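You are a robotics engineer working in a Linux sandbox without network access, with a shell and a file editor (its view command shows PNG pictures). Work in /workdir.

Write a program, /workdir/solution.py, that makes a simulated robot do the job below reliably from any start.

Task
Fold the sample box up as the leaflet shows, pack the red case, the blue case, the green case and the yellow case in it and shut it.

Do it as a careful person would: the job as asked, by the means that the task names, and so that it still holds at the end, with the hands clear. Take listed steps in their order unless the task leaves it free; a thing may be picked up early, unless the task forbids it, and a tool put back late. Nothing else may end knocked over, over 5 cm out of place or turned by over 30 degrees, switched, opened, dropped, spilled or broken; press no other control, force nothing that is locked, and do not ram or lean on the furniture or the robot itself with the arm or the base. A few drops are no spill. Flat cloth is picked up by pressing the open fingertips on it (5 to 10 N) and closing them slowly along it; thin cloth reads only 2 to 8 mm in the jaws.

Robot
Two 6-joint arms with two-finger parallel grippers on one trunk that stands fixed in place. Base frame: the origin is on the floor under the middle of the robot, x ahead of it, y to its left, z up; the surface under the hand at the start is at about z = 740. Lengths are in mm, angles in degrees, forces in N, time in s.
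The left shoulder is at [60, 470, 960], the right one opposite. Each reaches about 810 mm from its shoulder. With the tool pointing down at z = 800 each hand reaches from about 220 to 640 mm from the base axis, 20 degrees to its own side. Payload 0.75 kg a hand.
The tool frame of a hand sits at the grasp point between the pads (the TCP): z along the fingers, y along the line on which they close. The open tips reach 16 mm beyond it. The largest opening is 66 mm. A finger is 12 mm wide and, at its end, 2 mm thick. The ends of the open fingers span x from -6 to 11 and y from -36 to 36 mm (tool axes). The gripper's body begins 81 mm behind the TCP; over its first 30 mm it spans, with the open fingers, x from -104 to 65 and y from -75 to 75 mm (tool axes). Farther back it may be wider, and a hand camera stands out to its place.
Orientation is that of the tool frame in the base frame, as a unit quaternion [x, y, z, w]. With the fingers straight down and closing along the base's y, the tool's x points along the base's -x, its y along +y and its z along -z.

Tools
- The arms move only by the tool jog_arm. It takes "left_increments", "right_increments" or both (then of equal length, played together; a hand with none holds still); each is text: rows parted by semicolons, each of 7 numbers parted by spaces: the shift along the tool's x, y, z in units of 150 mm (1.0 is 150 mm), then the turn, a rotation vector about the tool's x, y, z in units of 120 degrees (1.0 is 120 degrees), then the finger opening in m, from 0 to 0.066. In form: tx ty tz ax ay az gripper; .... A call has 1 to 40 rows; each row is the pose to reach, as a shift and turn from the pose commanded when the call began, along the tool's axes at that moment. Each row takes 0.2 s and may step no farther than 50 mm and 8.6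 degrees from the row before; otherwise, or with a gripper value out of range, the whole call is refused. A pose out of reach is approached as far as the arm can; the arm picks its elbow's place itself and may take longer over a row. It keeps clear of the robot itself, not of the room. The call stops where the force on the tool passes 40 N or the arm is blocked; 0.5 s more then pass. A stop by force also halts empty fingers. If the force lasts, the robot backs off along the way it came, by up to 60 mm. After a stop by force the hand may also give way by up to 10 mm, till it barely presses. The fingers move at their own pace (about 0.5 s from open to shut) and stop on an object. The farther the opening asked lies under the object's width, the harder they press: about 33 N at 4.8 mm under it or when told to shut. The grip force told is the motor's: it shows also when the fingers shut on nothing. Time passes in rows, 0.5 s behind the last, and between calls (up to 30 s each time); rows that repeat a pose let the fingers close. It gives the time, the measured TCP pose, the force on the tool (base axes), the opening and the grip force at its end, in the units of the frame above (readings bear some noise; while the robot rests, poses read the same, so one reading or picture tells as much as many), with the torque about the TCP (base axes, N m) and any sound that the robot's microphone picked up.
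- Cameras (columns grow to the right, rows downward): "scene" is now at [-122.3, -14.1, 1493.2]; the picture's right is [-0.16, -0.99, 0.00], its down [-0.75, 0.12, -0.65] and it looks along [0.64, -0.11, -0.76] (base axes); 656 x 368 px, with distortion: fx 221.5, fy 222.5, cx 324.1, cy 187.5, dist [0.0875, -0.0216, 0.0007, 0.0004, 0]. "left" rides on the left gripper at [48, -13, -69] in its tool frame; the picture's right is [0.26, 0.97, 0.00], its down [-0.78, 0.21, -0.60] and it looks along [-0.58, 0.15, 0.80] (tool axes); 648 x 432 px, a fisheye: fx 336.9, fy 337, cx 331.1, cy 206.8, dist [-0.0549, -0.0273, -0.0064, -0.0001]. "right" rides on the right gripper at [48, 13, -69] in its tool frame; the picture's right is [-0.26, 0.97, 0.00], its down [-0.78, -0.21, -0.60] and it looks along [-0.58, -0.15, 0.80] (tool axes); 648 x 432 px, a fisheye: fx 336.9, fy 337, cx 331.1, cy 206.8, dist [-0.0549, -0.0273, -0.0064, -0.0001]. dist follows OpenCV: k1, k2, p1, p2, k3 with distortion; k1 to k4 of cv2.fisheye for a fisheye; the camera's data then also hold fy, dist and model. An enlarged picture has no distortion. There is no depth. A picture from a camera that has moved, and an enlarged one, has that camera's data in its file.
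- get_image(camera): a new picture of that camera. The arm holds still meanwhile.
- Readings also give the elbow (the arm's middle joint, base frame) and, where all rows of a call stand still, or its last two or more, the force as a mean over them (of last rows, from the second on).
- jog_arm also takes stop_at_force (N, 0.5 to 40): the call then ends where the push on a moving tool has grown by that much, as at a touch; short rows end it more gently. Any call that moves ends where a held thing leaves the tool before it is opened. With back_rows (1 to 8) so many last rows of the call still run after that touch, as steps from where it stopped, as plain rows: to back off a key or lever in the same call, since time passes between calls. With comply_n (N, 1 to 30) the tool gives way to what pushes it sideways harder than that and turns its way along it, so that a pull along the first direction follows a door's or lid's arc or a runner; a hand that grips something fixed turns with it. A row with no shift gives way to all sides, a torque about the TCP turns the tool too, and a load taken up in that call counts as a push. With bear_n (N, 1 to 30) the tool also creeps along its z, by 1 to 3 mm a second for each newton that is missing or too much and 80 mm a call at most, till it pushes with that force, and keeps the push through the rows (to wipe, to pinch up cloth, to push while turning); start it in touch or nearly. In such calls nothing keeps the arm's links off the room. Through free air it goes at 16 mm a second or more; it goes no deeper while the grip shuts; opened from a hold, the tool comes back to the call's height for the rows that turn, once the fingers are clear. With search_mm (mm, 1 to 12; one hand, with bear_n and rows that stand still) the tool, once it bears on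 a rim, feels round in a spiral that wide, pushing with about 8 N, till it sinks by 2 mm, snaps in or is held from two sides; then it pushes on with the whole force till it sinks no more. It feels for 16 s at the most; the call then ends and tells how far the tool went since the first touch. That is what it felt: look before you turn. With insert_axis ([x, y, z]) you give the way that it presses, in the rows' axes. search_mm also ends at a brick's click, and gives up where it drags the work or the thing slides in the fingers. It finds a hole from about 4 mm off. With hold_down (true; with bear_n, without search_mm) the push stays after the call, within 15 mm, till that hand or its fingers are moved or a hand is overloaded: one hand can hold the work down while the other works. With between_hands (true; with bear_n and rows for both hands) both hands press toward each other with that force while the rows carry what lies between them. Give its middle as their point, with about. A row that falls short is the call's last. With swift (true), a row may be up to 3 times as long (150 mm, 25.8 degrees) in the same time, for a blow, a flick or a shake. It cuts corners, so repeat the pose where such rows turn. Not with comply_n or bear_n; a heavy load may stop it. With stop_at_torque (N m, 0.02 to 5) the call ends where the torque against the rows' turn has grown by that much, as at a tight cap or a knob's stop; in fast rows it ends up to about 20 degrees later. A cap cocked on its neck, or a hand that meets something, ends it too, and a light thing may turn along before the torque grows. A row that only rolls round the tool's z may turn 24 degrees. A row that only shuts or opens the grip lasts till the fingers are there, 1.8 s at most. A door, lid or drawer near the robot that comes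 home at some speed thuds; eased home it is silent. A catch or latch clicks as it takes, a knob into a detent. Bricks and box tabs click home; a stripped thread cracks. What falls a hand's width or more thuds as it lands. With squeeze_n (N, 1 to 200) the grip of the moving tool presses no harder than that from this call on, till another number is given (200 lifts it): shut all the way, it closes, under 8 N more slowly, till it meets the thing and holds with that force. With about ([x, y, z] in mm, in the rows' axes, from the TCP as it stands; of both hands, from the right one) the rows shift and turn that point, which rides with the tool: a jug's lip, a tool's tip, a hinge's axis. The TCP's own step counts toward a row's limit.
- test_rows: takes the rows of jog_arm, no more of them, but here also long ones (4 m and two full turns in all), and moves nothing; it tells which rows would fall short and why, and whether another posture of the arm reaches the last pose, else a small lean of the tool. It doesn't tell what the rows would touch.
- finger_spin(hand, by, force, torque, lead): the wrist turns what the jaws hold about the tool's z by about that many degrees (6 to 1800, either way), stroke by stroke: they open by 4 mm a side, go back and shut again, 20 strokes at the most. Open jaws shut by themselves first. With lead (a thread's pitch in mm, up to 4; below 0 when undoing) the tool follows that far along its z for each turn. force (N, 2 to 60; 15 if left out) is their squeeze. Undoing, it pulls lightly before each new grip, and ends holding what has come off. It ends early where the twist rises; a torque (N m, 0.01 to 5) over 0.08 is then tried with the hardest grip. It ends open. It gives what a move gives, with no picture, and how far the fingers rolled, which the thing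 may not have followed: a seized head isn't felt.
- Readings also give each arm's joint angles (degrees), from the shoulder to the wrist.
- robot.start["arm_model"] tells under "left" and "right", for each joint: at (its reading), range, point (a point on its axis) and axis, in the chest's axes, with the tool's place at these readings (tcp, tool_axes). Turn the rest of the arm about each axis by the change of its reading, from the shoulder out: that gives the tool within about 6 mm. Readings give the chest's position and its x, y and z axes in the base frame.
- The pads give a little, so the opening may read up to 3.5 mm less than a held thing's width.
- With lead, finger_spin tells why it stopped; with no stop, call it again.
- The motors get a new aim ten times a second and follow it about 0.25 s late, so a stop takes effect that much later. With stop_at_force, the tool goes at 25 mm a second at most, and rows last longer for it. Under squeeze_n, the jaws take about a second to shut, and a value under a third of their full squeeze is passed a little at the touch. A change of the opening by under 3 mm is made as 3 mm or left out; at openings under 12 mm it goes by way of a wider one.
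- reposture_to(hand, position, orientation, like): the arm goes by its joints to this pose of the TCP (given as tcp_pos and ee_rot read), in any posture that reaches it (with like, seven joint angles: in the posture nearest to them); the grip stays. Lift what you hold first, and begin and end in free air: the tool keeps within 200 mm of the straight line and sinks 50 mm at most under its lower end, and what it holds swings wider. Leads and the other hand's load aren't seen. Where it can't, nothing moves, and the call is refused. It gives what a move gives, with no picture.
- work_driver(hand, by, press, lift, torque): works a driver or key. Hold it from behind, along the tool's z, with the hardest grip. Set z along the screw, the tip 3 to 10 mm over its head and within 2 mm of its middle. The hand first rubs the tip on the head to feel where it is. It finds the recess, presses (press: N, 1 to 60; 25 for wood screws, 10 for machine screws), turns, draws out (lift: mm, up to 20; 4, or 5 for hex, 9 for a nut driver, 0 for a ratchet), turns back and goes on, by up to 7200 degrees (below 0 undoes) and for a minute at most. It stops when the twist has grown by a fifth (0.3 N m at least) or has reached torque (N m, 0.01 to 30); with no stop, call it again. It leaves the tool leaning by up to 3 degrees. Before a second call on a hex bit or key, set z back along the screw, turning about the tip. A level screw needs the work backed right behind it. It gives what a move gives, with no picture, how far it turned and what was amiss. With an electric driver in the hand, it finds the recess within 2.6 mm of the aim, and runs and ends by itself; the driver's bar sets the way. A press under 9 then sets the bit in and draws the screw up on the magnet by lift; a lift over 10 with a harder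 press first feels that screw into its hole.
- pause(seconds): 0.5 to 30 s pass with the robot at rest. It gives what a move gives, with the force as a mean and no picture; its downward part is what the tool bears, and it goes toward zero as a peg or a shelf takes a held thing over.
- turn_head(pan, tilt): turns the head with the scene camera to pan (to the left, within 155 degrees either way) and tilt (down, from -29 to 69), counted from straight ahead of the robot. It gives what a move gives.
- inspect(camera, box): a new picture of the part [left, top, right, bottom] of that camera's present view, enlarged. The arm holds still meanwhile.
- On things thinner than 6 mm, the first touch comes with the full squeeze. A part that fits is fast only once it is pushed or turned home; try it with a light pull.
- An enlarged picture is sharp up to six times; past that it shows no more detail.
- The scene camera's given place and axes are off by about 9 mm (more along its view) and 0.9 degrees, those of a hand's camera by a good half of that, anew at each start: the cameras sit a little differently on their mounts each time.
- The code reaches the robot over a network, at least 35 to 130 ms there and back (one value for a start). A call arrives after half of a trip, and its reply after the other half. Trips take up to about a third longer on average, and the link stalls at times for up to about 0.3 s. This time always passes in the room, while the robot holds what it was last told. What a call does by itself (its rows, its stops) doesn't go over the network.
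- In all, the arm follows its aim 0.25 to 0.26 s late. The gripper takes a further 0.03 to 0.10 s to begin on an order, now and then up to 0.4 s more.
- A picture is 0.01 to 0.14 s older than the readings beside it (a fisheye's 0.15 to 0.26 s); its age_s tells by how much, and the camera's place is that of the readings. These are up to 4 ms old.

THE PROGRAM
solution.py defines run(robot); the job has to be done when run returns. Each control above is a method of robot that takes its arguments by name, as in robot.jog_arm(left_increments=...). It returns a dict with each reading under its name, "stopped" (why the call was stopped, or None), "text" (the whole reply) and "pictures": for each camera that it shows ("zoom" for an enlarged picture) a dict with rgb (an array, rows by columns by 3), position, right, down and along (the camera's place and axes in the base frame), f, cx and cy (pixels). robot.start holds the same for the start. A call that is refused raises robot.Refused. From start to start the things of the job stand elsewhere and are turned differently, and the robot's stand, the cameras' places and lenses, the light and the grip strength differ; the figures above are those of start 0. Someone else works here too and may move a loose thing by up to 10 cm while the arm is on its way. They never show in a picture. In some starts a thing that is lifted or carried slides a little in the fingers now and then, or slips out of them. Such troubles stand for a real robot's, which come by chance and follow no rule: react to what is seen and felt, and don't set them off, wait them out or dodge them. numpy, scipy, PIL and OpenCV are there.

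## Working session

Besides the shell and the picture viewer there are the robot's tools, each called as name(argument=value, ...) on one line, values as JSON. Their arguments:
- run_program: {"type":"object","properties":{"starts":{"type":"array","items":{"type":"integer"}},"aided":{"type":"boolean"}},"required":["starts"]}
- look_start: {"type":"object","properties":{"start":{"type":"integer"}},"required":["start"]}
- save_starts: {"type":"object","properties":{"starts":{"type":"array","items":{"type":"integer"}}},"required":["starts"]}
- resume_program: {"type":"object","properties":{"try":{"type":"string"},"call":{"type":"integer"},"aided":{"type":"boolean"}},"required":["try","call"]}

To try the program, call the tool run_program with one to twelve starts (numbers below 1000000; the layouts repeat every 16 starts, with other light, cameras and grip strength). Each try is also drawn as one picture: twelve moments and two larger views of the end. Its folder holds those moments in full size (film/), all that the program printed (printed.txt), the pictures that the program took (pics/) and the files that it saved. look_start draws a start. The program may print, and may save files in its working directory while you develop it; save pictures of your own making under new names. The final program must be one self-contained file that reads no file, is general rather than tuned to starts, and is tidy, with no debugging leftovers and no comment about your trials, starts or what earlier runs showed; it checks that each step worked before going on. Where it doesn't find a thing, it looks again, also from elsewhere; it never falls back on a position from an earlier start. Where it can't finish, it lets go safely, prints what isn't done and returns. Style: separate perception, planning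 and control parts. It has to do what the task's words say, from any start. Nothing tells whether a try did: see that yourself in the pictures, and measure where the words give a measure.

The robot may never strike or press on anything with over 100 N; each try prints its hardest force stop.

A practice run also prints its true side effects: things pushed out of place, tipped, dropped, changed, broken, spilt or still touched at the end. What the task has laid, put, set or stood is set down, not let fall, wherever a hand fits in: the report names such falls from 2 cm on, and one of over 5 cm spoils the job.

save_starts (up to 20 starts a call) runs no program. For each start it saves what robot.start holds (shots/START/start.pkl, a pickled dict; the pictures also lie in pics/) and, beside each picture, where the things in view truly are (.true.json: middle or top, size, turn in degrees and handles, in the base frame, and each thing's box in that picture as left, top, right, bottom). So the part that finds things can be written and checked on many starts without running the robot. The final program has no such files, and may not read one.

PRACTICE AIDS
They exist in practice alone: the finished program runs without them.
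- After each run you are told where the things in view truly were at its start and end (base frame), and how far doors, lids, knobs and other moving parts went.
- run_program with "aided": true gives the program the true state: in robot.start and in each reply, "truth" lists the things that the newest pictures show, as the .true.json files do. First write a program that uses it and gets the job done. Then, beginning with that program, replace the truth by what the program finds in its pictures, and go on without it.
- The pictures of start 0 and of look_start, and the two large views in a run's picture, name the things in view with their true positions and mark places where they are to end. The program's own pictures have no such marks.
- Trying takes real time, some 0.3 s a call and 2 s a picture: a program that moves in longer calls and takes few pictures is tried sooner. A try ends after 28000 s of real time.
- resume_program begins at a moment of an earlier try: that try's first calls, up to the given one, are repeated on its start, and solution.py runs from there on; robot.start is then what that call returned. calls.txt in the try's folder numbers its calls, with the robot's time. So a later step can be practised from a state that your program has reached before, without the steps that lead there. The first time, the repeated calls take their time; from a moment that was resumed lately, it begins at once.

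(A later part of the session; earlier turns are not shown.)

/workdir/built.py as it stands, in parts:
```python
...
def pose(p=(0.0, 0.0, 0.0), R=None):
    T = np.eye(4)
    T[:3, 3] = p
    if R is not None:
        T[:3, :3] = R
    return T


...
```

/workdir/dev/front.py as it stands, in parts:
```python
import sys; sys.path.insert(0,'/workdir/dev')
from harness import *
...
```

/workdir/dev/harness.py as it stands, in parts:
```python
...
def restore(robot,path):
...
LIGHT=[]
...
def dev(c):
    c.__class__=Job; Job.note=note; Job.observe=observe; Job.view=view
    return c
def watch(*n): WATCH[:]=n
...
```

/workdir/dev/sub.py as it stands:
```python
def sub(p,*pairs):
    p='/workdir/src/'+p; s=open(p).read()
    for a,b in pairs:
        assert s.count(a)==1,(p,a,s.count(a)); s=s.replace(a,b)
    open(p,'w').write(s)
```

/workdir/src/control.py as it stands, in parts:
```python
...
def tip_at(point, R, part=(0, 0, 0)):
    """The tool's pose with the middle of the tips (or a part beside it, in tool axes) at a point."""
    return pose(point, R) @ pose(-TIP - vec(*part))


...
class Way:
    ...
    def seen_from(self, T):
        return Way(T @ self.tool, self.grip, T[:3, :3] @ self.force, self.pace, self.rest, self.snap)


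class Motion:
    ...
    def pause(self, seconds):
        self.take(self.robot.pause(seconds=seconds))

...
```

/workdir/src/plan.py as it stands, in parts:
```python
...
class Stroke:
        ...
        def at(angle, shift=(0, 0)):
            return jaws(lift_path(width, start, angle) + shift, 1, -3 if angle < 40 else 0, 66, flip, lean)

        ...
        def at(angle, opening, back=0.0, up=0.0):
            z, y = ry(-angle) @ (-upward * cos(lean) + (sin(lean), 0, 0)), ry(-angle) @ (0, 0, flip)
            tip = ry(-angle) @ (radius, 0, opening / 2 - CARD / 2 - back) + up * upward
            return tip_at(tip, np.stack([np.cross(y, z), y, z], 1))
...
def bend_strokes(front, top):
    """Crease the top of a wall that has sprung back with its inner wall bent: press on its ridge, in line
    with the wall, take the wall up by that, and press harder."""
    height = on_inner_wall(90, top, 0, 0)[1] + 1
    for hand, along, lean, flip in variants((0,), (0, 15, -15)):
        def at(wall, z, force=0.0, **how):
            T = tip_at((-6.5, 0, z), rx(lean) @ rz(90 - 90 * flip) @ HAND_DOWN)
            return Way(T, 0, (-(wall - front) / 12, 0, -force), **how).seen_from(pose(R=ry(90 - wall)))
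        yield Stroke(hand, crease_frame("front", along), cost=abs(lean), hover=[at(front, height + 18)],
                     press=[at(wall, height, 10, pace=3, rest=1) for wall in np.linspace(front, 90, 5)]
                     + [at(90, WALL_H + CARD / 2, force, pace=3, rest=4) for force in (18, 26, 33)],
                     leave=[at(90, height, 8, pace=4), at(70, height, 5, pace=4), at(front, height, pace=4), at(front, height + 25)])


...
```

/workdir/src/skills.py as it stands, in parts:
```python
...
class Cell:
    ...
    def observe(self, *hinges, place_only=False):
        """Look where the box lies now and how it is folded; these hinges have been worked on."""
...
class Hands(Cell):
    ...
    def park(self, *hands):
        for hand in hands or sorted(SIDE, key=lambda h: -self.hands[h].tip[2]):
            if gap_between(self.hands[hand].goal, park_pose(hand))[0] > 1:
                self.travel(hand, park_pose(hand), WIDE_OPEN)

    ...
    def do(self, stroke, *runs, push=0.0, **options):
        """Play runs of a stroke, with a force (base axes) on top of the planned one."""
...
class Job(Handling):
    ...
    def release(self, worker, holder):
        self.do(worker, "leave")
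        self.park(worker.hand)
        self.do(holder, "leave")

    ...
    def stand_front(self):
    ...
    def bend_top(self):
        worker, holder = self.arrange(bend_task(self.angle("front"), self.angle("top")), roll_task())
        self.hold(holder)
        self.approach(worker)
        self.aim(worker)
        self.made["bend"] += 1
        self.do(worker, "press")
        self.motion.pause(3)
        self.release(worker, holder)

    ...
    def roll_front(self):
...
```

resume_program(try="136_start99", call=365, aided=true)

```text
start 99: the program ran to its end; ended at 2153 s after 677 calls; force stops 0; side effects: none; picture: runs/140_start99/film.png
truly, at the start (base frame, mm): sample box middle [318.0, -70.0, 741.0], turned 12.0 degrees; red case middle [396.0, -299.0, 749.0], turned 48.0 degrees; sample box inside top [317.0, -68.0, 743.0], turned 12.0 degrees; blue case middle [315.0, -323.0, 749.0], turned -133.0 degrees; green case middle [308.0, 295.0, 749.0], turned 113.0 degrees; yellow case middle [446.0, 325.0, 749.0], turned 104.0 degrees; sample box inner wall middle [350.0, -217.0, 741.0], turned to 0.0 degrees (shut 90.0, open 0.0); sample box wall top middle [345.0, -192.0, 741.0], turned to -0.0 degrees (shut 90.0, open 0.0); sample box front wall middle [339.0, -167.0, 741.0], turned to -0.0 degrees (shut 90.0, open 0.0); sample box right front ear middle [451.0, -144.0, 741.0], turned to -0.0 degrees (shut 90.0, open 0.0); sample box back wall middle [296.0, 27.0, 741.0], turned to -0.0 degrees (shut 90.0, open 0.0); sample box lid middle [276.0, 119.0, 741.0], turned to 0.0 degrees (shut 90.0, open 0.0); sample box left back ear middle [185.0, 2.0, 741.0], turned to 0.0 degrees (shut 90.0, open 0.0); sample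 box left lid wing middle [174.0, 99.0, 741.0], turned to 0.0 degrees (shut 90.0, open 0.0); sample box right back ear middle [408.0, 51.0, 741.0], turned to 0.0 degrees (shut 90.0, open 0.0); sample box right lid wing middle [377.0, 144.0, 741.0], turned to 0.0 degrees (shut 90.0, open 0.0)
truly, at the end (base frame, mm): sample box middle [400.0, -19.0, 742.0], turned 9.0 degrees; red case middle [371.0, -504.0, 749.0], turned 1.0 degrees; sample box inside top [400.0, -18.0, 743.0], turned 9.0 degrees; blue case middle [451.0, -483.0, 749.0], turned -180.0 degrees; green case middle [308.0, 295.0, 749.0], turned 111.0 degrees; yellow case middle [446.0, 325.0, 749.0], turned 104.0 degrees; sample box lid flap middle [356.0, 260.0, 742.0], turned to 0.1 degrees (shut 90.0, open 0.0); sample box lid middle [370.0, 172.0, 741.0], turned to 0.0 degrees (shut 90.0, open 0.0); sample box left lid wing middle [267.0, 158.0, 742.0], turned to 0.5 degrees (shut 90.0, open 0.0); sample box right lid wing middle [473.0, 191.0, 742.0], turned to 0.2 degrees (shut 90.0, open 0.0); sample box left front ear middle [349.0, -102.0, 765.0], turned to 89.6 degrees (shut 90.0, open 0.0); sample box wall top middle [412.0, -92.0, 787.0], turned to 82.2 degrees (shut 90.0, open 0.0); sample box front wall middle [412.0, -95.0, 764.0], turned to 89.4 degrees (shut 90.0, open 0.0); sample box inner wall middle [411.0, -88.0, 765.0], turned to 96.8 degrees (shut 90.0, open 0.0); sample box back wall middle [385.0, 79.0, 742.0], turned to -0.0 degrees (shut 90.0, open 0.0); sample box left back ear middle [323.0, 45.0, 764.0], turned to 85.4 degrees (shut 90.0, open 0.0)
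truly, parts that move: sample box inner wall turns from 90 (shut) to 0 (open) degrees: 0 at the start, 0 to 120.9 on the way, 96.8 at the end; sample box wall top turns from 90 (shut) to 0 (open) degrees: -0 at the start, -0 to 82.2 on the way, 82.2 at the end; sample box front wall turns from 90 (shut) to 0 (open) degrees: -0 at the start, -0.1 to 90.6 on the way, 89.4 at the end; sample box right front ear turns from 90 (shut) to 0 (open) degrees: -0 at the start, -0 to 110.8 on the way, 89.6 at the end; sample box back wall turns from 90 (shut) to 0 (open) degrees: -0 at the start, -0.3 to 0.4 on the way, -0 at the end; sample box lid turns from 90 (shut) to 0 (open) degrees: 0 at the start, -0.2 to 0.1 on the way, 0 at the end; sample box left back ear turns from 90 (shut) to 0 (open) degrees: 0 at the start, 0 to 92.2 on the way, 85.4 at the end; sample box left lid wing turns from 90 (shut) to 0 (open) degrees: 0 at the start, 0 to 0.5 on the way, 0.5 at the end
```

```bash
cd /workdir/runs; cat $(ls -d 1*_start* | tail -1)/out.txt | grep -v " l reach\| l pinch\| l leave" | cut -c1-200
```

```text
   l press tip [0.5 0.3 5.4] off [0.6 0.3 1.5] F [ 2.1 -1.5 17.5] w 2.5 13.8  
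   r stand tip [-0.6 -0.5 55. ] off [-0.9 -0.5 -0.4] F [ 2.2 -1.7  2.5] w 36.3 0.0  
   r roll tip [-15.7   5.3  29.6] off [-5.5  5.3 15.9] F [ 7.6 -4.8 10.2] w 27.6 7.9  
   ( stopped in row 1 (right hand): the held thing left the tool; the commanded pose is now the measured one )
   r swing tip [-8.6  6.1 28.2] off [-3.8  6.1 13.9] F [ 4.4 -1.6  5.4] w 10.7 14.6  
   r pinch tip [-8.7  6.1 28.1] off [-4.5  6.1 12.1] F [ 4.5 -1.9  1.4] w 7.9 30.3  
   r leave tip [-5.5  1.9 62.6] off [-1.3  1.9  0.6] F [ 1.1  0.2 -1.1] w 27.4 0.1  
sync 395 [358. -52.  -2.] err [ 4.1  0.2 -0.3]  inner:62/70 top:43/35 fe-:87/84 front:51/52 fe+:79/84 side-:82/86 side+:88/85
aim  399 [358. -52.  -2.] err [ 4.   0.2 -0.3]  
   l press tip [-1.8 -0.9  1.5] off [-1.8 -0.9  0. ] F [-1.9 -1.  19.2] w 2.2 14.9  
   r press tip [23.7 -4.4 44.8] off [-4.1 -4.4  0.4] F [ 6.8 -4.   8.5] w 0.0 22.7  [52.2, 40.7, 70.3, [354.0, -54.0]]
   r press tip [18.6 -3.8 46.1] off [-1.2 -3.8 -2.4] F [ 8.  -4.9 12.1] w 0.0 22.2  [56.7, 46.9, 68.6, [354.0, -54.0]]
   r press tip [ 9.7 -3.8 49.2] off [-1.6 -3.8 -1.9] F [ 3.5 -2.8  6.5] w 0.0 22.6  [67.3, 44.8, 68.1, [354.0, -54.0]]
   r press tip [ 1.1 -4.  50.1] off [-1.3 -4.  -2.2] F [ 3.6 -2.6  3.9] w 0.0 22.8  [76.9, 44.4, 68.1, [354.0, -54.0]]
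   r press tip [-5.9 -3.7 49.8] off [ 0.6 -3.7 -2.2] F [ 2.4 -0.8  7.8] w 0.0 22.7  [85.0, 44.4, 68.1, [354.0, -54.0]]
   r press tip [-9.  -3.6 48.2] off [-2.5 -3.6  1.7] F [ 2.4 -1.  19. ] w 0.0 22.0  [87.1, 56.1, 68.1, [354.0, -54.0]]
   r press tip [-9.7 -3.6 48.4] off [-3.2 -3.6  1.9] F [ 1.6 -0.2 23. ] w 0.0 22.7  [88.0, 58.6, 68.1, [354.0, -54.0]]
   r press tip [-9.8 -3.6 48.1] off [-3.3 -3.6  1.6] F [ 0.9 -0.2 25.9] w 0.0 22.4  [87.9, 61.8, 67.7, [354.0, -54.0]]
   r leave tip [-9.  -3.7 49.2] off [-2.5 -3.7 -2.8] F [ 3.9 -2.3  5.8] w 0.0 22.5  [87.8, 48.0, 67.2, [354.0, -54.0]]
   r leave tip [ 9.8 -3.  49.6] off [-1.9 -3.  -1.4] F [-0.3  0.7  0.1] w 0.0 22.4  [66.9, 39.0, 67.2, [354.0, -54.0]]
   r leave tip [28.5  0.8 43.6] off [ 0.8  0.8 -0.8] F [-1.2  1.3  0.5] w 0.0 22.6  [45.2, 35.2, 67.2, [354.0, -54.0]]
   r leave tip [44.5 -0.2 62.5] off [ 1.  -0.2 -1.3] F [-1.   2.2 -1.7] w 0.0 23.1  [45.2, 35.2, 67.2, [354.0, -54.0]]
sync 450 [363. -50.  -2.] err [1.8 1.1 0.2]  inner:68/67 top:34/35 fe-:83/83 front:45/45 fe+:81/82 side-:85/86 side+:86/85
   l press tip [-0.9 -0.6  4.4] off [-0.8 -0.6  0.5] F [ 0.2 -1.  21.6] w 2.2 15.6  
   r stand tip [-11.5  -1.8  34.6] off [ 1.6 -1.8 -3.3] F [ 3.2 -2.1  2.1] w 36.6 0.7  
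   r roll tip [-11.9  -2.6  12. ] off [-1.7 -2.6 -1.7] F [ 1.5 -1.1  3. ] w 27.4 1.5  
   ( stopped in row 11 (right hand): the held thing left the tool; the commanded pose is now the measured one )
   r swing tip [-3.7 -2.  11.6] off [ 1.1 -2.  -2.7] F [-1.5 -0.5 -5.8] w 9.2 22.7  
   r pinch tip [-4.1 -2.4 13.3] off [ 0.1 -2.4 -2.7] F [-1.8  1.5 -0.5] w 8.2 19.9  
   r drag tip [-3.3 -2.6 12. ] off [ 0.9 -2.6  0. ] F [-0.3 -1.1 19.9] w 8.2 20.0  
   r rock tip [-2.2 -2.1 14.8] off [ 2.  -2.1 -1.2] F [ 6.2 -5.1  5.2] w 12.0 30.0  
   r rock tip [-2.7 -2.5 14. ] off [ 1.5 -2.5 -2. ] F [ 6.6 -3.8  4.5] w 12.2 30.2  
   r leave tip [-4.4 -0.7 61.8] off [-0.2 -0.7 -0.2] F [-0.8 -0.3 -0.8] w 28.3 0.1  
sync 485 [366. -49.  -1.] err [ 0.8  0.9 -0.2]  inner:69/72 top:38/35 fe-:83/84 front:51/52 fe+:82/84 side-:85/86 side+:86/85
   l press tip [-1.2  0.5  1.6] off [-1.2  0.5  0.2] F [-0.1 -0.  20.2] w 2.2 16.3  
   r press tip [-10.5  -4.3  47.3] off [-4.  -4.3  0.8] F [ 0.7 -1.6 24.5] w 0.0 21.1  
   r leave tip [43.7 -0.1 63.8] off [ 0.2 -0.1 -0.4] F [-1.   1.1 -1.3] w 0.0 20.7  
sync 515 [370. -47.  -1.] err [ 0.5  0.7 -0.4]  inner:73/68 top:36/41 fe-:83/84 front:52/52 fe+:85/84 side-:85/86 side+:85/88
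   l press tip [-1.7  0.3  4.9] off [-1.6  0.3  1. ] F [-1.9  0.2 19.2] w 2.2 15.6  
   r stand tip [-11.   -1.4  34.8] off [ 1.8 -1.4 -2. ] F [ 3.4 -1.8  2.7] w 33.4 1.1  
   r roll tip [-11.2  -2.3  12.9] off [-1.  -2.3 -0.9] F [ 3.2 -1.4  3.8] w 25.9 3.1  
   r swing tip [-3.9 -1.9 12.1] off [ 0.9 -1.9 -2.1] F [-0.5 -1.1 -2.5] w 10.8 3.2  
   r pinch tip [-4.1 -2.  13.2] off [ 0.1 -2.  -2.8] F [-3.7  1.1 -1.9] w 8.1 29.4  
   r drag tip [-3.9 -1.7  9.3] off [ 0.3 -1.7 -2.7] F [-2.2  1.  14.7] w 8.8 11.2  
   r rock tip [-2.8 -1.6 14.5] off [ 1.4 -1.6 -1.5] F [ 5.6 -4.3  4.4] w 12.2 30.4  
   r rock tip [-3.1 -2.1 14.3] off [ 1.1 -2.1 -1.7] F [ 6.3 -3.9  4.2] w 12.2 30.2  
   r leave tip [-4.4  0.4 62. ] off [-0.2  0.4 -0. ] F [-1.2  0.8 -0.8] w 28.2 0.0  
sync 547 [375. -45.  -0.] err [ 0.1  0.2 -0.3]  inner:73/72 top:40/41 fe-:85/84 front:52/52 fe+:84/84 side-:85/86 side+:86/85
   l press tip [-1.6  1.1  3.5] off [-1.6  1.1  2. ] F [-0.4  0.5 20.7] w 2.1 16.8  
   r press tip [-10.2  -5.1  46.5] off [-3.7 -5.1  0. ] F [ 0.4 -0.5 24.9] w 0.0 24.0  
   r leave tip [43.4  0.4 63.6] off [ 0.5  0.4 -0.8] F [-0.6  1.3 -1.8] w 0.0 23.5  
sync 577 [374. -45.  -0.] err [-0.8  0.5 -0.5]  inner:72/66 top:39/45 fe-:83/84 front:52/52 fe+:83/84 side-:85/86 side+:86/88
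   l press tip [-1.7  0.2  5.1] off [-1.5  0.2  1.2] F [-1.9 -0.  20.2] w 2.2 16.6  
   r stand tip [-11.1  -1.9  33.5] off [ 1.7 -1.9 -2.7] F [ 3.8 -1.   2. ] w 33.1 0.9  
   r roll tip [-11.3  -2.5  11.8] off [-1.1 -2.5 -1.9] F [ 3.6 -2.7  3.3] w 25.3 1.4  
   r swing tip [-4.8 -0.8 13.2] off [-0.  -0.8 -1.1] F [-3.4  2.  -3.4] w 9.8 6.9  
   r pinch tip [-5.3 -1.3 14.7] off [-1.1 -1.3 -1.3] F [-3.5  2.9 -0.7] w 8.1 29.8  
   r drag tip [-4.6 -1.3  8.1] off [-0.4 -1.3 -3.9] F [-4.8  2.2 10.5] w 8.8 7.9  
   r rock tip [-3.7 -1.6 14.3] off [ 0.5 -1.6 -1.7] F [ 7.1 -3.8  3.8] w 12.0 30.3  
   r rock tip [-3.6 -2.5 14.6] off [ 0.6 -2.5 -1.4] F [ 6.  -3.5  6.1] w 12.2 30.0  
   r leave tip [-3.3 -0.4 61.5] off [ 0.9 -0.4 -0.5] F [ 0.8 -1.5 -1.4] w 28.2 0.0  
sync 608 [375. -43.   0.] err [ 1.   0.  -0.1]  inner:76/71 top:41/45 fe-:84/84 front:52/52 fe+:84/84 side-:85/86 side+:87/86
   l press tip [-0.5  1.   3.7] off [-0.5  1.   2.2] F [-0.6  1.4 18.7] w 2.2 16.1  
   r press tip [-9.4 -4.2 46.8] off [-2.9 -4.2  0.3] F [ 0.2 -0.4 26.4] w 0.0 22.2  
   r leave tip [43.  -0.5 64. ] off [ 0.5 -0.5 -0.6] F [-1.6  1.6 -0.8] w 0.0 22.8  
sync 638 [376. -44.   1.] err [ 2.4 -0.3 -0.6]  inner:75/63 top:34/46 fe-:84/84 front:54/52 fe+:81/84 side-:84/86 side+:86/88
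   l press tip [-1.9 -0.1  4.8] off [-1.8 -0.1  0.9] F [-0.2 -0.8 19.5] w 2.2 15.5  
   r stand tip [-10.6  -1.2  34.7] off [ 2.1 -1.2 -2.2] F [ 4.1 -1.7  2.8] w 33.1 1.5  
   r roll tip [-11.2  -2.1  13. ] off [-1.  -2.1 -0.7] F [ 3.  -1.9  2.5] w 25.2 1.4  
   ( stopped in row 11 (right hand): the held thing left the tool; the commanded pose is now the measured one )
   r swing tip [-4.6 -1.5 13. ] off [ 0.2 -1.5 -1.3] F [-2.7  0.3 -0.9] w 11.1 2.5  
   r pinch tip [-4.8 -1.4 14.1] off [-0.6 -1.4 -1.9] F [-2.5  1.8 -3. ] w 8.1 29.2  
   r drag tip [-3.9 -1.9  5.6] off [ 0.3 -1.9 -6.4] F [-4.1  0.9 10.7] w 8.8 8.3  
   r rock tip [-3.8 -1.4 13.7] off [ 0.4 -1.4 -2.3] F [ 5.6 -3.9  1.8] w 12.2 30.6  
   r rock tip [-3.8 -2.  15. ] off [ 0.4 -2.  -1. ] F [ 6.8 -6.3  5.8] w 12.2 29.7  
   r leave tip [-3.9  0.6 61.2] off [ 0.3  0.6 -0.8] F [-0.2 -0.4 -1.3] w 27.9 0.0  
sync 672 [382. -40.   1.] err [ 0.9  0.1 -0.9]  inner:76/71 top:41/46 fe-:85/84 front:53/52 fe+:85/84 side-:86/86 side+:86/86
   l press tip [-2.3  0.4  2.9] off [-2.2  0.4  1.5] F [-2.6  0.6 20.8] w 2.2 16.9  
   r press tip [-9.2 -4.3 47.5] off [-2.7 -4.3  1. ] F [ 0.7 -1.5 27.5] w 0.0 22.4  
   r leave tip [42.8  0.4 64.7] off [ 1.4  0.4 -0.6] F [-1.3  1.  -1.7] w 0.0 22.4  
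sync 703 [383. -39.   1.] err [ 1.7 -0.4 -0.7]  inner:74/60 top:32/46 fe-:84/84 front:54/52 fe+:83/84 side-:85/86 side+:85/92
   l press tip [-0.4  0.1  5.3] off [-0.3  0.1  1.4] F [ 0.4  0.9 20.5] w 2.2 15.8  
   r stand tip [-10.9  -0.6  34.6] off [ 1.9 -0.6 -3. ] F [ 4.2 -2.2  1.3] w 34.0 1.1  
   r roll tip [-12.2  -1.9  13. ] off [-2.  -1.9 -0.7] F [ 3.6 -2.9  3.5] w 26.6 1.3  
   ( stopped in row 11 (right hand): the held thing left the tool; the commanded pose is now the measured one )
   r swing tip [-4.6 -1.5 12.2] off [ 0.2 -1.5 -2. ] F [-3.3  1.5 -2.6] w 10.3 2.0  
   r pinch tip [-5.3 -1.8 13.7] off [-1.1 -1.8 -2.3] F [-2.9  2.8 -0.1] w 8.1 30.2  
   r drag tip [-3.8 -2.5  6.5] off [ 0.4 -2.5 -5.5] F [-5.   0.9 10.2] w 8.8 7.6  
   r rock tip [-4.1 -0.8 15.3] off [ 0.1 -0.8 -0.7] F [ 6.9 -4.4  5.7] w 12.0 30.5  
   r rock tip [-4.8 -1.4 15.4] off [-0.6 -1.4 -0.6] F [ 5.7 -5.1  5.4] w 12.0 29.9  
   r leave tip [-3.4  0.4 62.9] off [0.8 0.4 0.9] F [ 0.1 -0.4 -1.4] w 28.2 0.1  
sync 735 [385. -34.   2.] err [ 0.5  0.2 -0.7]  inner:79/71 top:38/46 fe-:83/84 front:52/52 fe+:83/84 side-:86/86 side+:86/86 be+:95/91
   l press tip [-0.6  0.1  2.8] off [-0.6  0.1  1.3] F [ 0.2 -0.4 19.1] w 2.2 15.2  
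   r press tip [-11.7  -4.8  45.2] off [-5.2 -4.8 -1.3] F [-1.4  1.5 22.6] w 0.0 22.5  
   r leave tip [43.2  0.3 64.7] off [ 1.1  0.3 -0.4] F [-1.1  2.  -1.7] w 0.0 23.1  
sync 764 [385. -34.   3.] err [ 0.6 -0.4 -0.4]  inner:73/64 top:37/47 fe-:83/84 front:53/52 fe+:82/84 side-:85/86 side+:86/89
   l press tip [-1.1 -0.   5.3] off [-1.  -0.   1.4] F [ 0.2 -1.5 19.5] w 2.2 14.9  
   r stand tip [-10.5  -0.   33.3] off [ 2.3 -0.  -3.2] F [ 2.9 -2.3  1.9] w 33.4 1.0  
   r roll tip [-11.7  -1.   13.3] off [-1.5 -1.  -0.4] F [ 3.  -1.7  3. ] w 27.4 0.6  
   ( stopped in row 11 (right hand): the held thing left the tool; the commanded pose is now the measured one )
   r swing tip [-3.3 -0.3 13. ] off [ 1.5 -0.3 -1.3] F [-4.4  1.2 -2. ] w 14.2 1.4  
   r pinch tip [-3.9 -1.  14.1] off [ 0.3 -1.  -1.9] F [-1.4  2.2  0.2] w 7.9 30.3  
   r drag tip [-2.9 -2.1  5.8] off [ 1.3 -2.1 -6.2] F [-4.5  2.7 10.4] w 8.8 8.1  
   r rock tip [-4.  -0.1 14.1] off [ 0.2 -0.1 -1.9] F [ 5.6 -4.   3.3] w 12.2 30.2  
   r rock tip [-4.6 -2.1 15.2] off [-0.4 -2.1 -0.8] F [ 6.6 -6.3  5.5] w 12.0 29.8  
   r leave tip [-4.7  0.5 62.1] off [-0.5  0.5  0.1] F [-0.1 -0.6 -0.9] w 28.2 0.1  
sync 798 [390. -32.   4.] err [-0.2  0.1 -0.2]  inner:83/71 top:33/46 fe-:85/84 front:54/52 fe+:82/84 side-:86/86 side+:87/86
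   l press tip [-2.7 -0.4  2.8] off [-2.7 -0.4  1.3] F [-2.1  0.5 20.6] w 2.1 16.8  
   r press tip [-10.   -4.5  46.1] off [-3.5 -4.5 -0.4] F [-1.3  0.1 24.3] w 0.0 23.5  
   r leave tip [42.   0.8 65.1] off [ 1.1  0.8 -1.1] F [-0.2  1.4 -1.5] w 0.0 23.1  
sync 830 [393. -31.   4.] err [ 1.8  0.2 -0.8]  inner:69/61 top:42/47 fe-:86/84 front:52/52 fe+:81/84 side-:84/86 side+:87/89
   l press tip [-1.6  0.8  5.8] off [-1.5  0.8  1.9] F [-1.9  1.6 18.5] w 2.2 15.4  
   r stand tip [-11.4  -1.1  33. ] off [ 1.5 -1.1 -2.9] F [ 3.3 -1.5  1.5] w 33.8 1.5  
   r roll tip [-11.8  -1.7  12.2] off [-1.6 -1.7 -1.5] F [ 1.7 -2.2  2.4] w 28.3 0.9  
   ( stopped in row 11 (right hand): the held thing left the tool; the commanded pose is now the measured one )
   r swing tip [-4.2 -2.3 12.1] off [ 0.6 -2.3 -2.1] F [-2.   0.3 -1.2] w 10.9 2.1  
   r pinch tip [-4.8 -2.3 13.3] off [-0.6 -2.3 -2.7] F [-2.6  2.2 -3.2] w 8.1 30.0  
   r drag tip [-4.1 -2.6  5.6] off [ 0.1 -2.6 -6.4] F [-4.5  1.   9.8] w 8.8 7.8  
   r rock tip [-4.6 -0.8 14.4] off [-0.4 -0.8 -1.6] F [ 5.6 -5.2  3.6] w 11.8 30.4  
   r rock tip [-5.  -2.5 15.1] off [-0.8 -2.5 -0.9] F [ 5.8 -5.7  4.3] w 12.0 29.7  
   r leave tip [-4.7  1.1 62.4] off [-0.5  1.1  0.4] F [-0.1 -0.6 -0.4] w 27.8 0.0  
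sync 863 [396. -28.   6.] err [ 1.6  0.7 -0.6]  inner:76/71 top:42/46 fe-:87/84 front:52/52 fe+:84/84 side-:85/86 side+:87/86
   l press tip [0.2 1.  2.4] off [0.2 1.  0.9] F [ 1.   1.6 19.9] w 2.2 15.4  
   r press tip [-10.6  -5.2  46.1] off [-4.1 -5.2 -0.4] F [-1.3  0.  25.9] w 0.0 21.4  
   r leave tip [42.   1.1 64.4] off [-0.4  1.1 -0.2] F [-0.9  2.6 -1.4] w 0.0 20.7  
sync 895 [398. -25.   6.] err [ 1.4 -0.3 -0.7]  inner:68/61 top:40/47 fe-:85/84 front:52/52 fe+:83/84 side-:84/86 side+:86/89
   l press tip [-1.3 -0.9  4.9] off [-1.1 -0.9  1. ] F [-2.7 -0.1 18. ] w 2.2 14.0  
   r stand tip [-11.2  -2.5  34.4] off [ 1.8 -2.5 -2.2] F [ 3.  -1.6  1.8] w 34.2 0.7  
   r roll tip [-12.6  -4.   12.1] off [-2.4 -4.  -1.7] F [ 2.3 -3.1  2.4] w 27.3 1.3  
   ( stopped in row 11 (right hand): the held thing left the tool; the commanded pose is now the measured one )
   r swing tip [-4.4 -3.1 11.6] off [ 0.4 -3.1 -2.7] F [-2.5  2.1 -2.6] w 10.5 1.9  
   r pinch tip [-5.1 -3.3 12.6] off [-0.9 -3.3 -3.4] F [-1.8  2.5 -0.6] w 8.1 26.3  
   r drag tip [-3.8 -4.4  5. ] off [ 0.4 -4.4 -7. ] F [-3.9  0.8 11.1] w 9.0 7.9  
   r rock tip [-3.7 -2.4 13.5] off [ 0.5 -2.4 -2.5] F [ 5.  -4.9  3.7] w 12.0 29.9  
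   r rock tip [-4.  -2.7 13.1] off [ 0.2 -2.7 -2.9] F [ 5.8 -5.   3.6] w 12.2 30.0  
   r leave tip [-3.  -0.1 61.8] off [ 1.2 -0.1 -0.2] F [ 0.4 -0.1 -1.8] w 27.6 0.1  
sync 933 [401. -23.   7.] err [ 0.3 -0.5 -0.8]  inner:79/71 top:39/47 fe-:86/85 front:53/52 fe+:86/85 side-:86/86 side+:87/87
   l press tip [-0.5  1.   3. ] off [-0.5  1.   1.6] F [ 0.6  1.4 17.5] w 2.2 15.8  
   r press tip [-7.5 -5.4 47.2] off [-1.  -5.4  0.7] F [ 3.9 -3.2 28.7] w 0.0 21.6  
   r leave tip [43.3  0.6 64.8] off [ 2.3  0.6 -0.9] F [-0.7  1.8 -1.3] w 0.0 22.4  
sync 961 [402. -23.   8.] err [ 2.2 -0.8 -0.5]  inner:73/58 top:31/47 fe-:81/84 front:55/52 fe+:84/84 side-:85/86 side+:85/92
   l press tip [-1.4 -0.1  4.7] off [-1.2 -0.1  0.9] F [-0.9  3.  19.7] w 2.2 15.6  
   r stand tip [-10.6  -1.2  35.4] off [ 2.2 -1.2 -2.6] F [ 3.2 -1.4  2.1] w 34.0 1.3  
   r roll tip [-12.8  -2.9  12.4] off [-2.6 -2.9 -1.4] F [ 3.  -3.1  2.2] w 26.4 1.2  
   ( stopped in row 11 (right hand): the held thing left the tool; the commanded pose is now the measured one )
   r swing tip [-5.1 -2.  11.6] off [-0.3 -2.  -2.7] F [-2.9  0.5 -2.5] w 10.2 3.4  
   r pinch tip [-5.6 -2.5 12.7] off [-1.4 -2.5 -3.3] F [-3.2  2.9 -0.4] w 8.2 25.3  
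   r drag tip [-5.  -2.5  9. ] off [-0.8 -2.5 -3. ] F [-3.2  0.8 12.2] w 8.8 10.6  
   r rock tip [-4.2 -2.1 12.9] off [-0.  -2.1 -3.1] F [ 4.9 -4.7  3.8] w 12.2 30.4  
   r rock tip [-4.6 -2.3 14. ] off [-0.4 -2.3 -2. ] F [ 5.  -5.3  4.3] w 12.2 30.2  
   r leave tip [-4.1 -0.7 61.3] off [ 0.1 -0.7 -0.7] F [ 0.  -1.3 -1.1] w 28.2 0.0  
sync 993 [404. -20.   9.] err [ 0.5 -0.8 -0.5]  inner:60/108 top:71/71 fe-:85/90 front:90/90 fe+:82/90 side-:90/92 side+:89/88
   l press tip [-0.4  0.7  5.2] off [-0.3  0.7  1.4] F [ 0.2  1.5 19.5] w 2.2 16.0  
   r stand tip [-15.5  -3.4  27.1] off [-3.8 -3.4 -2. ] F [ 2.2 -2.8  0.3] w 30.4 0.3  
   r roll tip [-13.8  -3.7  10.6] off [-3.6 -3.7 -3.1] F [ 1.9 -2.8 -0.3] w 27.3 0.0  
   r swing tip [-5.2 -0.6 13.4] off [-0.3 -0.6 -0.9] F [-3.4  1.8  0.3] w 11.1 2.8  
   r pinch tip [-5.4 -1.1 15. ] off [-1.2 -1.1 -1. ] F [-2.5  3.2  0. ] w 8.1 30.1  
   r drag tip [-4.6 -2.1  6.6] off [-0.4 -2.1 -5.4] F [-4.1  2.5 11.4] w 9.2 9.0  
   r rock tip [-5.2 -0.9 14.6] off [-1.  -0.9 -1.4] F [ 5.1 -5.2  3.4] w 12.0 30.0  
   r rock tip [-4.3  0.3 15.9] off [-0.1  0.3 -0.1] F [ 4.8 -2.4  3.5] w 11.8 29.5  
   r leave tip [-4.1  0.1 62.7] off [0.1 0.1 0.7] F [-0.5 -0.  -2.4] w 27.9 0.1  
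sync 1027 [405. -19.   9.] err [ 0.1 -2.  -0.6]  inner:99/104 top:79/75 fe-:85/90 front:90/90 fe+:86/90 side-:91/92 side+:88/88
   r press tip [ -1.7 -72.4  47.6] off [-1.7 -0.3 -0.3] F [ 0.4 -0.5 23. ] w 20.2 0.0 click, click 
   r leave tip [  0.7 -70.5  73.6] off [0.7 1.6 0.7] F [-0.3  0.6 -1.7] w 20.6 0.0  
sync 1042 [405. -19.   9.] err [ 1.1 -1.6 -0.6]  inner:85/97 top:92/82 fe-:84/90 front:90/89 fe+:86/90 side-:89/89 side+:89/89
CHECKPOINT end call 1042
```

```bash
cd /workdir; python3 - <<'E'
import sys; sys.path.insert(0,'/workdir/dev')
from sub import sub
sub('plan.py',('''        def at(wall, z, force=0.0, **how):
            T = tip_at((-6.5, 0, z), rx(lean) @ rz(90 - 90 * flip) @ HAND_DOWN)
            return Way(T, 0, (-(wall - front) / 12, 0, -force), **how).seen_from(pose(R=ry(90 - wall)))
''','''        def at(wall, z, force=0.0, **how):
            T = tip_at((-5.5, 0, z), rx(lean) @ rz(90 - 90 * flip) @ HAND_DOWN)
            return Way(T, 0, (-(wall - front) * force / 120, 0, -force), **how).seen_from(pose(R=ry(90 - wall)))
'''),
('''                     press=[at(wall, height, 10, pace=3, rest=1) for wall in np.linspace(front, 90, 5)]
                     + [at(90, WALL_H + CARD / 2, force, pace=3, rest=4) for force in (18, 26, 33)],
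''','''                     stand=[at(wall, height, 12, pace=3, rest=1) for wall in np.linspace(front, 90, 5)],
                     press=[at(90, WALL_H + CARD / 2, 26, pace=3, rest=3)],
'''))
sub('skills.py',('''        self.do(worker, "press")
        self.motion.pause(3)
''','''        self.do(worker, "stand")
        for more in np.arange(0, 26, 2.5):
            self.do(worker, "press", push=-more * UP)
            if np.linalg.norm(self.hands[worker.hand].felt) > 33.5:
                break
        self.motion.pause(3)
'''))
E
cat > solution.py <<'E'
import sys; sys.path.insert(0,'/workdir/dev')
from harness import *
@guarded
def run(robot):
    c=dev(restore(robot,'136_start99/cp_365.pkl')); LIGHT.append(1)
    w,h=c.stand_front(); c.do(w,'roll','swing','pinch',push=14*UP); c.motion.pause(4); c.release(w,h); c.park(); c.observe('front','top','inner')
    watch('front','top','inner'); c.bend_top()
    watch(); c.park(); c.observe('front','top','inner')
    c.roll_front(); c.park(); c.observe('front','top','inner')
E
```

```text
(no output)
```

resume_program(try="136_start99", call=365, aided=true)

```text
start 99: the program ran to its end; ended at 899 s after 106 calls; force stops 0; side effects: none; picture: runs/141_start99/film.png
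truly, at the start (base frame, mm): sample box middle [318.0, -70.0, 741.0], turned 12.0 degrees; red case middle [396.0, -299.0, 749.0], turned 48.0 degrees; sample box inside top [317.0, -68.0, 743.0], turned 12.0 degrees; blue case middle [315.0, -323.0, 749.0], turned -133.0 degrees; green case middle [308.0, 295.0, 749.0], turned 113.0 degrees; yellow case middle [446.0, 325.0, 749.0], turned 104.0 degrees; sample box inner wall middle [350.0, -217.0, 741.0], turned to 0.0 degrees (shut 90.0, open 0.0); sample box wall top middle [345.0, -192.0, 741.0], turned to -0.0 degrees (shut 90.0, open 0.0); sample box front wall middle [339.0, -167.0, 741.0], turned to -0.0 degrees (shut 90.0, open 0.0); sample box right front ear middle [451.0, -144.0, 741.0], turned to -0.0 degrees (shut 90.0, open 0.0); sample box back wall middle [296.0, 27.0, 741.0], turned to -0.0 degrees (shut 90.0, open 0.0); sample box lid middle [276.0, 119.0, 741.0], turned to 0.0 degrees (shut 90.0, open 0.0); sample box left back ear middle [185.0, 2.0, 741.0], turned to 0.0 degrees (shut 90.0, open 0.0); sample box left lid wing middle [174.0, 99.0, 741.0], turned to 0.0 degrees (shut 90.0, open 0.0); sample box right back ear middle [408.0, 51.0, 741.0], turned to 0.0 degrees (shut 90.0, open 0.0); sample box right lid wing middle [377.0, 144.0, 741.0], turned to 0.0 degrees (shut 90.0, open 0.0)
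truly, at the end (base frame, mm): sample box middle [342.0, -55.0, 741.0], turned -1.0 degrees; red case middle [371.0, -504.0, 749.0], turned 1.0 degrees; sample box inside top [342.0, -53.0, 743.0], turned -1.0 degrees; blue case middle [451.0, -483.0, 749.0], turned -180.0 degrees; green case middle [308.0, 295.0, 749.0], turned 113.0 degrees; yellow case middle [446.0, 325.0, 749.0], turned 104.0 degrees; sample box lid flap middle [349.0, 228.0, 742.0], turned to 0.4 degrees (shut 90.0, open 0.0); sample box wall top middle [340.0, -128.0, 787.0], turned to 81.3 degrees (shut 90.0, open 0.0); sample box left lid wing middle [243.0, 144.0, 742.0], turned to 0.3 degrees (shut 90.0, open 0.0); sample box front wall middle [340.0, -132.0, 764.0], turned to 89.4 degrees (shut 90.0, open 0.0); sample box left front ear middle [276.0, -127.0, 765.0], turned to 89.6 degrees (shut 90.0, open 0.0); sample box lid middle [347.0, 138.0, 742.0], turned to -0.0 degrees (shut 90.0, open 0.0); sample box inner wall middle [340.0, -125.0, 765.0], turned to 97.7 degrees (shut 90.0, open 0.0); sample box right front ear middle [402.0, -130.0, 763.0], turned to 89.6 degrees (shut 90.0, open 0.0); sample box right lid wing middle [451.0, 138.0, 742.0], turned to 0.5 degrees (shut 90.0, open 0.0); sample box left side middle [250.0, -53.0, 764.0], turned to 88.7 degrees (shut 90.0, open 0.0)
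truly, parts that move: sample box inner wall turns from 90 (shut) to 0 (open) degrees: 0 at the start, 0 to 110.9 on the way, 97.7 at the end; sample box wall top turns from 90 (shut) to 0 (open) degrees: -0 at the start, -0 to 98.1 on the way, 81.3 at the end; sample box front wall turns from 90 (shut) to 0 (open) degrees: -0 at the start, -0.3 to 90.6 on the way, 89.4 at the end; sample box right front ear turns from 90 (shut) to 0 (open) degrees: -0 at the start, -0 to 100.8 on the way, 89.6 at the end; sample box back wall turns from 90 (shut) to 0 (open) degrees: -0 at the start, -0.2 to 0.2 on the way, 0 at the end; sample box lid turns from 90 (shut) to 0 (open) degrees: 0 at the start, -0.1 to 0 on the way, -0 at the end; sample box left back ear turns from 90 (shut) to 0 (open) degrees: 0 at the start, 0 to 92.2 on the way, 91.9 at the end; sample box left lid wing turns from 90 (shut) to 0 (open) degrees: 0 at the start, 0 to 0.3 on the way, 0.3 at the end
```

```bash
cd /workdir/runs; cat $(ls -d 1*_start* | tail -1)/out.txt | grep -v " l reach\| l pinch\| l leave" | cut -c1-200
```

```text
   l press tip [-0.4  2.1  3.6] off [-0.3  2.1 -0.3] F [ 2.3 -0.5 18.3] w 2.5 13.6  
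   r stand tip [-0.4 -1.4 54.6] off [-0.8 -1.4 -0.9] F [ 1.6 -1.   1.7] w 36.3 0.1  
   r roll tip [-15.8   5.4  30.4] off [-5.6  5.4 16.7] F [ 6.9 -2.9 10.1] w 28.9 5.1  
   r swing tip [-9.4  5.2 29.4] off [-4.6  5.2 15.2] F [ 2.5 -2.3  2.9] w 15.8 30.5  
   r pinch tip [-9.4  5.3 30.2] off [-5.2  5.3 14.2] F [ 4.9 -2.5  4. ] w 14.1 30.0  
   r leave tip [-4.3  0.8 61.9] off [-0.1  0.8 -0.1] F [ 0.3  0.3 -0.5] w 28.3 0.0  
sync 393 [351. -55.  -2.] err [ 2.2 -0.2 -0.1]  inner:49/32 top:40/57 fe-:85/84 front:54/52 fe+:84/84 side-:85/85 side+:86/85
   l press tip [-1.6 -0.4  2.1] off [-1.6 -0.4  0.6] F [-0.8  0.4 19.4] w 2.2 15.1  [51.5, 56.7, 32.1, [347.0, -56.0]]
   r stand tip [-3.7 -6.2 47.9] off [ 1.8 -6.2 -4.3] F [ 2.9 -2.1  8.5] w 0.0 23.5  [81.7, 70.4, 30.7, [347.0, -55.0]]
   r press tip [-8.  -5.8 45.2] off [-2.5 -5.8 -1.3] F [ 5.1  0.2 20.2] w 0.0 23.1  [86.0, 92.9, 24.9, [347.0, -55.0]]
   r press tip [-8.  -5.8 45.2] off [-2.5 -5.8 -1.3] F [ 5.8 -0.1 22.3] w 0.0 23.5  [86.0, 93.1, 24.9, [347.0, -55.0]]
   r press tip [-8.  -5.8 45.2] off [-2.5 -5.8 -1.3] F [ 4.4 -0.7 23.9] w 0.0 22.8  [86.0, 93.2, 24.9, [347.0, -55.0]]
   r press tip [-9.4 -5.7 44.7] off [-3.9 -5.7 -1.8] F [ 3.4  0.9 23.6] w 0.0 23.9  [87.5, 97.3, 24.9, [347.0, -55.0]]
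   r press tip [-9.4 -5.7 44.7] off [-3.9 -5.7 -1.8] F [ 3.   1.  30.4] w 0.0 23.7  [87.6, 97.4, 24.9, [347.0, -55.0]]
   r press tip [-9.4 -5.7 44.6] off [-3.9 -5.7 -1.9] F [ 1.9  0.8 28.5] w 0.0 23.2  [87.7, 97.4, 24.9, [347.0, -55.0]]
   r press tip [-9.4 -5.7 44.6] off [-3.9 -5.7 -1.9] F [ 1.6  1.1 30. ] w 0.0 23.4  [87.7, 97.4, 24.9, [347.0, -55.0]]
   r press tip [-9.5 -5.6 44.6] off [-4.  -5.6 -1.9] F [ 2.2  0.3 34.2] w 0.0 23.1  [87.8, 97.4, 24.9, [347.0, -55.0]]
   r leave tip [40.9 -0.3 65.1] off [-0.1 -0.3 -0.5] F [-2.1  1.5 -1.9] w 0.0 24.0  [49.1, 56.8, 30.2, [347.0, -55.0]]
sync 442 [352. -54.  -2.] err [ 1.2 -0.4 -0.4]  inner:31/30 top:55/57 fe-:85/83 front:50/49 fe+:84/83 side-:85/86 side+:86/91
   l press tip [-1.7  0.1  6.5] off [-1.6  0.1  2.6] F [-3.6  2.5 20. ] w 2.2 15.8  
   r stand tip [-11.7  -2.   35. ] off [ 1.1 -2.  -1.8] F [ 2.8 -0.5  0.1] w 48.1 1.4  
   ( stopped in row 24 (right hand): the held thing left the tool; the commanded pose is now the measured one )
   r roll tip [-12.5  -1.7  13.1] off [-2.3 -1.7 -0.6] F [ 2.1 -0.8  2.7] w 27.4 2.2  
   r swing tip [-6.  -1.6 13.7] off [-1.2 -1.6 -0.5] F [ 3.7 -2.6  5. ] w 13.7 27.0  
   r pinch tip [-4.9 -1.4 14.6] off [-0.7 -1.4 -1.4] F [-3.9  1.9  0.3] w 8.2 30.3  
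   r drag tip [-4.3 -1.3  7.9] off [-0.1 -1.3 -4.1] F [-4.7  2.  10.9] w 9.2 8.2 click, click 
   r leave tip [-3.7 -0.2 60.5] off [ 0.5 -0.2 -1.5] F [ 0.7 -0.3 -1.7] w 27.4 0.2  
sync 471 [346. -54.  -2.] err [ 0.6 -0.4 -0.8]  inner:102/98 top:76/81 fe-:86/90 front:88/89 fe+:85/90 side-:88/89 side+:92/92
CHECKPOINT end call 471
```

```bash
cd /workdir; ls runs/140_start99/cp_39*; head -2 runs/140_start99/calls.txt; cat > solution.py <<'E'
import sys; sys.path.insert(0,'/workdir/dev')
from harness import *
@guarded
def run(robot):
    c=dev(restore(robot,'140_start99/cp_395.pkl')); LIGHT.append(1)
    c.observe('front','top','inner')
    watch('front','top','inner'); c.bend_top()
    watch(); c.park(); c.observe('front','top','inner')
    c.roll_front(); c.park(); c.observe('front','top','inner')
E
```

```text
runs/140_start99/cp_395.pkl
1 2.8 s reposture_to
2 5.1 s reposture_to
```

resume_program(try="140_start99", call=395, aided=true)

```text
start 99: the program ran to its end; ended at 930 s after 104 calls; force stops 0; side effects: none; picture: runs/142_start99/film.png
truly, at the start (base frame, mm): sample box middle [318.0, -70.0, 741.0], turned 12.0 degrees; red case middle [396.0, -299.0, 749.0], turned 48.0 degrees; sample box inside top [317.0, -68.0, 743.0], turned 12.0 degrees; blue case middle [315.0, -323.0, 749.0], turned -133.0 degrees; green case middle [308.0, 295.0, 749.0], turned 113.0 degrees; yellow case middle [446.0, 325.0, 749.0], turned 104.0 degrees; sample box inner wall middle [350.0, -217.0, 741.0], turned to 0.0 degrees (shut 90.0, open 0.0); sample box wall top middle [345.0, -192.0, 741.0], turned to -0.0 degrees (shut 90.0, open 0.0); sample box front wall middle [339.0, -167.0, 741.0], turned to -0.0 degrees (shut 90.0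, open 0.0); sample box right front ear middle [451.0, -144.0, 741.0], turned to -0.0 degrees (shut 90.0, open 0.0); sample box back wall middle [296.0, 27.0, 741.0], turned to -0.0 degrees (shut 90.0, open 0.0); sample box lid middle [276.0, 119.0, 741.0], turned to 0.0 degrees (shut 90.0, open 0.0); sample box left back ear middle [185.0, 2.0, 741.0], turned to 0.0 degrees (shut 90.0, open 0.0); sample box left lid wing middle [174.0, 99.0, 741.0], turned to 0.0 degrees (shut 90.0, open 0.0); sample box right back ear middle [408.0, 51.0, 741.0], turned to 0.0 degrees (shut 90.0, open 0.0); sample box right lid wing middle [377.0, 144.0, 741.0], turned to 0.0 degrees (shut 90.0, open 0.0)
truly, at the end (base frame, mm): sample box middle [350.0, -51.0, 741.0], turned -2.0 degrees; red case middle [371.0, -504.0, 749.0], turned 1.0 degrees; sample box inside top [350.0, -50.0, 743.0], turned -2.0 degrees; blue case middle [451.0, -483.0, 749.0], turned -180.0 degrees; green case middle [308.0, 295.0, 749.0], turned 113.0 degrees; yellow case middle [446.0, 325.0, 749.0], turned 104.0 degrees; sample box lid flap middle [362.0, 231.0, 742.0], turned to 0.4 degrees (shut 90.0, open 0.0); sample box left lid wing middle [255.0, 149.0, 742.0], turned to 0.3 degrees (shut 90.0, open 0.0); sample box wall top middle [347.0, -125.0, 787.0], turned to 79.6 degrees (shut 90.0, open 0.0); sample box lid middle [359.0, 142.0, 742.0], turned to -0.2 degrees (shut 90.0, open 0.0); sample box front wall middle [347.0, -128.0, 764.0], turned to 89.5 degrees (shut 90.0, open 0.0); sample box left front ear middle [284.0, -122.0, 765.0], turned to 89.6 degrees (shut 90.0, open 0.0); sample box inner wall middle [347.0, -121.0, 766.0], turned to 99.3 degrees (shut 90.0, open 0.0); sample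 box right front ear middle [409.0, -127.0, 763.0], turned to 89.6 degrees (shut 90.0, open 0.0); sample box right lid wing middle [463.0, 140.0, 742.0], turned to 0.4 degrees (shut 90.0, open 0.0); notebook middle [666.0, 540.0, 774.0], turned -95.0 degrees
truly, parts that move: sample box inner wall turns from 90 (shut) to 0 (open) degrees: 0 at the start, 0 to 120.2 on the way, 99.3 at the end; sample box wall top turns from 90 (shut) to 0 (open) degrees: -0 at the start, -0 to 96.7 on the way, 79.6 at the end; sample box front wall turns from 90 (shut) to 0 (open) degrees: -0 at the start, -0.1 to 90.7 on the way, 89.5 at the end; sample box right front ear turns from 90 (shut) to 0 (open) degrees: -0 at the start, -0 to 93.8 on the way, 89.6 at the end; sample box back wall turns from 90 (shut) to 0 (open) degrees: -0 at the start, -0.2 to 0.3 on the way, 0.1 at the end; sample box lid turns from 90 (shut) to 0 (open) degrees: 0 at the start, -0.2 to 0.1 on the way, -0.2 at the end; sample box left back ear turns from 90 (shut) to 0 (open) degrees: 0 at the start, 0 to 92.2 on the way, 91.9 at the end; sample box left lid wing turns from 90 (shut) to 0 (open) degrees: 0 at the start, 0 to 0.3 on the way, 0.3 at the end
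```

```bash
cd /workdir/runs; cat $(ls -d 1*_start* | tail -1)/out.txt | grep -v " l reach\| l pinch\| l leave" | cut -c1-200
```

```text
sync 402 [357. -52.  -2.] err [ 3.5  0.2 -0.4]  top:42/35 inner:64/70 front:51/52 fe-:86/84 fe+:81/84 side-:83/86
aim  406 [357. -53.  -2.] err [ 3.5 -0.2 -0.4]  
   l press tip [-1.8  0.6  1.5] off [-1.8  0.6  0.1] F [-1.8  0.8 19.6] w 2.2 15.7  [51.6, 35.2, 70.3, [353.0, -54.0]]
   r stand tip [-7.3 -5.7 49.7] off [-1.8 -5.7 -2.3] F [ 1.6 -1.1  9.8] w 0.0 23.1  [88.2, 43.9, 68.2, [353.0, -54.0]]
   r press tip [-11.   -5.5  47.9] off [-5.5 -5.5  1.4] F [ 3.  -0.5 21.3] w 0.0 22.6  [90.7, 63.4, 67.8, [353.0, -54.0]]
   r press tip [-11.1  -5.4  47.8] off [-5.6 -5.4  1.3] F [ 4.5  0.5 23.6] w 0.0 22.7  [90.6, 64.4, 67.8, [353.0, -54.0]]
   r press tip [-11.1  -5.4  47.7] off [-5.6 -5.4  1.2] F [ 3.3  0.5 25.7] w 0.0 23.0  [90.6, 65.4, 67.8, [353.0, -53.0]]
   r press tip [-11.1  -5.5  47.7] off [-5.6 -5.5  1.2] F [ 3.1  0.3 25.7] w 0.0 22.7  [90.5, 65.8, 67.8, [353.0, -53.0]]
   r press tip [-11.1  -5.4  47.5] off [-5.6 -5.4  1. ] F [ 2.4 -0.1 30.9] w 0.0 22.6  [90.4, 67.0, 67.8, [353.0, -53.0]]
   r press tip [-11.1  -5.4  47.5] off [-5.6 -5.4  1. ] F [ 3.1  1.  31.1] w 0.0 22.8  [90.3, 68.2, 67.8, [353.0, -53.0]]
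   r press tip [-11.   -5.4  47.4] off [-5.5 -5.4  0.9] F [ 4.1  1.  32.8] w 0.0 23.4  [90.1, 69.6, 67.8, [353.0, -53.0]]
   r press tip [-10.8  -5.4  47.5] off [-5.3 -5.4  1. ] F [ 4.   0.9 32.1] w 0.0 22.3  [89.8, 70.7, 67.8, [353.0, -53.0]]
   r press tip [-12.1  -5.3  45.3] off [-6.6 -5.3 -1.2] F [ 1.   3.9 30.5] w 0.0 22.5  [90.4, 90.7, 67.5, [353.0, -53.0]]
   r press tip [-11.3  -5.5  45.1] off [-5.8 -5.5 -1.4] F [ 2.   3.  30.6] w 0.0 23.1  [89.5, 94.2, 64.0, [353.0, -53.0]]
   r press tip [-10.9  -5.5  44.9] off [-5.4 -5.5 -1.6] F [ 1.3  2.5 35. ] w 0.0 22.2  [88.8, 96.5, 61.6, [353.0, -53.0]]
   r leave tip [45.1  1.7 62.8] off [ 0.7  1.7 -0.4] F [-0.6  1.9 -1.4] w 0.0 22.7  [52.3, 54.8, 61.0, [353.0, -53.0]]
sync 463 [358. -51.  -3.] err [ 2.5  0.7 -0.7]  top:56/55 inner:60/61 front:51/52 fe-:87/84 fe+:85/84 side-:85/86 side+:86/90
   l press tip [-1.6 -0.8  7.3] off [-1.5 -0.8  3.4] F [-0.9 -1.6 19.9] w 2.2 16.3  
   r stand tip [-11.7  -2.   31.2] off [ 1.3 -2.  -2.3] F [ 4.3 -1.8  2.1] w 33.4 1.1  
   r roll tip [-10.7  -2.   12.7] off [-0.5 -2.  -1. ] F [ 3.6 -0.1  1.5] w 25.6 0.7  
   ( stopped in row 11 (right hand): the held thing left the tool; the commanded pose is now the measured one )
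   r swing tip [-4.  -2.2 12.4] off [ 0.8 -2.2 -1.9] F [-2.7  0.3 -2.1] w 9.9 6.2  
   r pinch tip [-4.8 -1.8 13.5] off [-0.6 -1.8 -2.5] F [-5.   1.7  0.5] w 8.1 30.4  
   r drag tip [-4.2 -1.9  9.9] off [-0.  -1.9 -2.1] F [-3.3  0.1 14.4] w 8.8 11.4  
   r rock tip [-3.5 -2.3 14.2] off [ 0.7 -2.3 -1.8] F [ 7.2 -5.   4.9] w 12.2 30.4  
   r rock tip [-2.6  0.  13.9] off [ 1.6  0.  -2.1] F [ 7.2 -2.9  3.1] w 12.2 30.1 click, click 
   r leave tip [-3.9 -0.8 60.8] off [ 0.3 -0.8 -1.2] F [ 0.5 -0.6 -0.8] w 28.3 0.2  
sync 499 [355. -50.  -3.] err [ 1.1 -0.9 -1.1]  top:88/80 inner:42/99 front:88/90 fe-:86/90 fe+:85/90 side-:89/89 side+:91/92
CHECKPOINT end call 499
```

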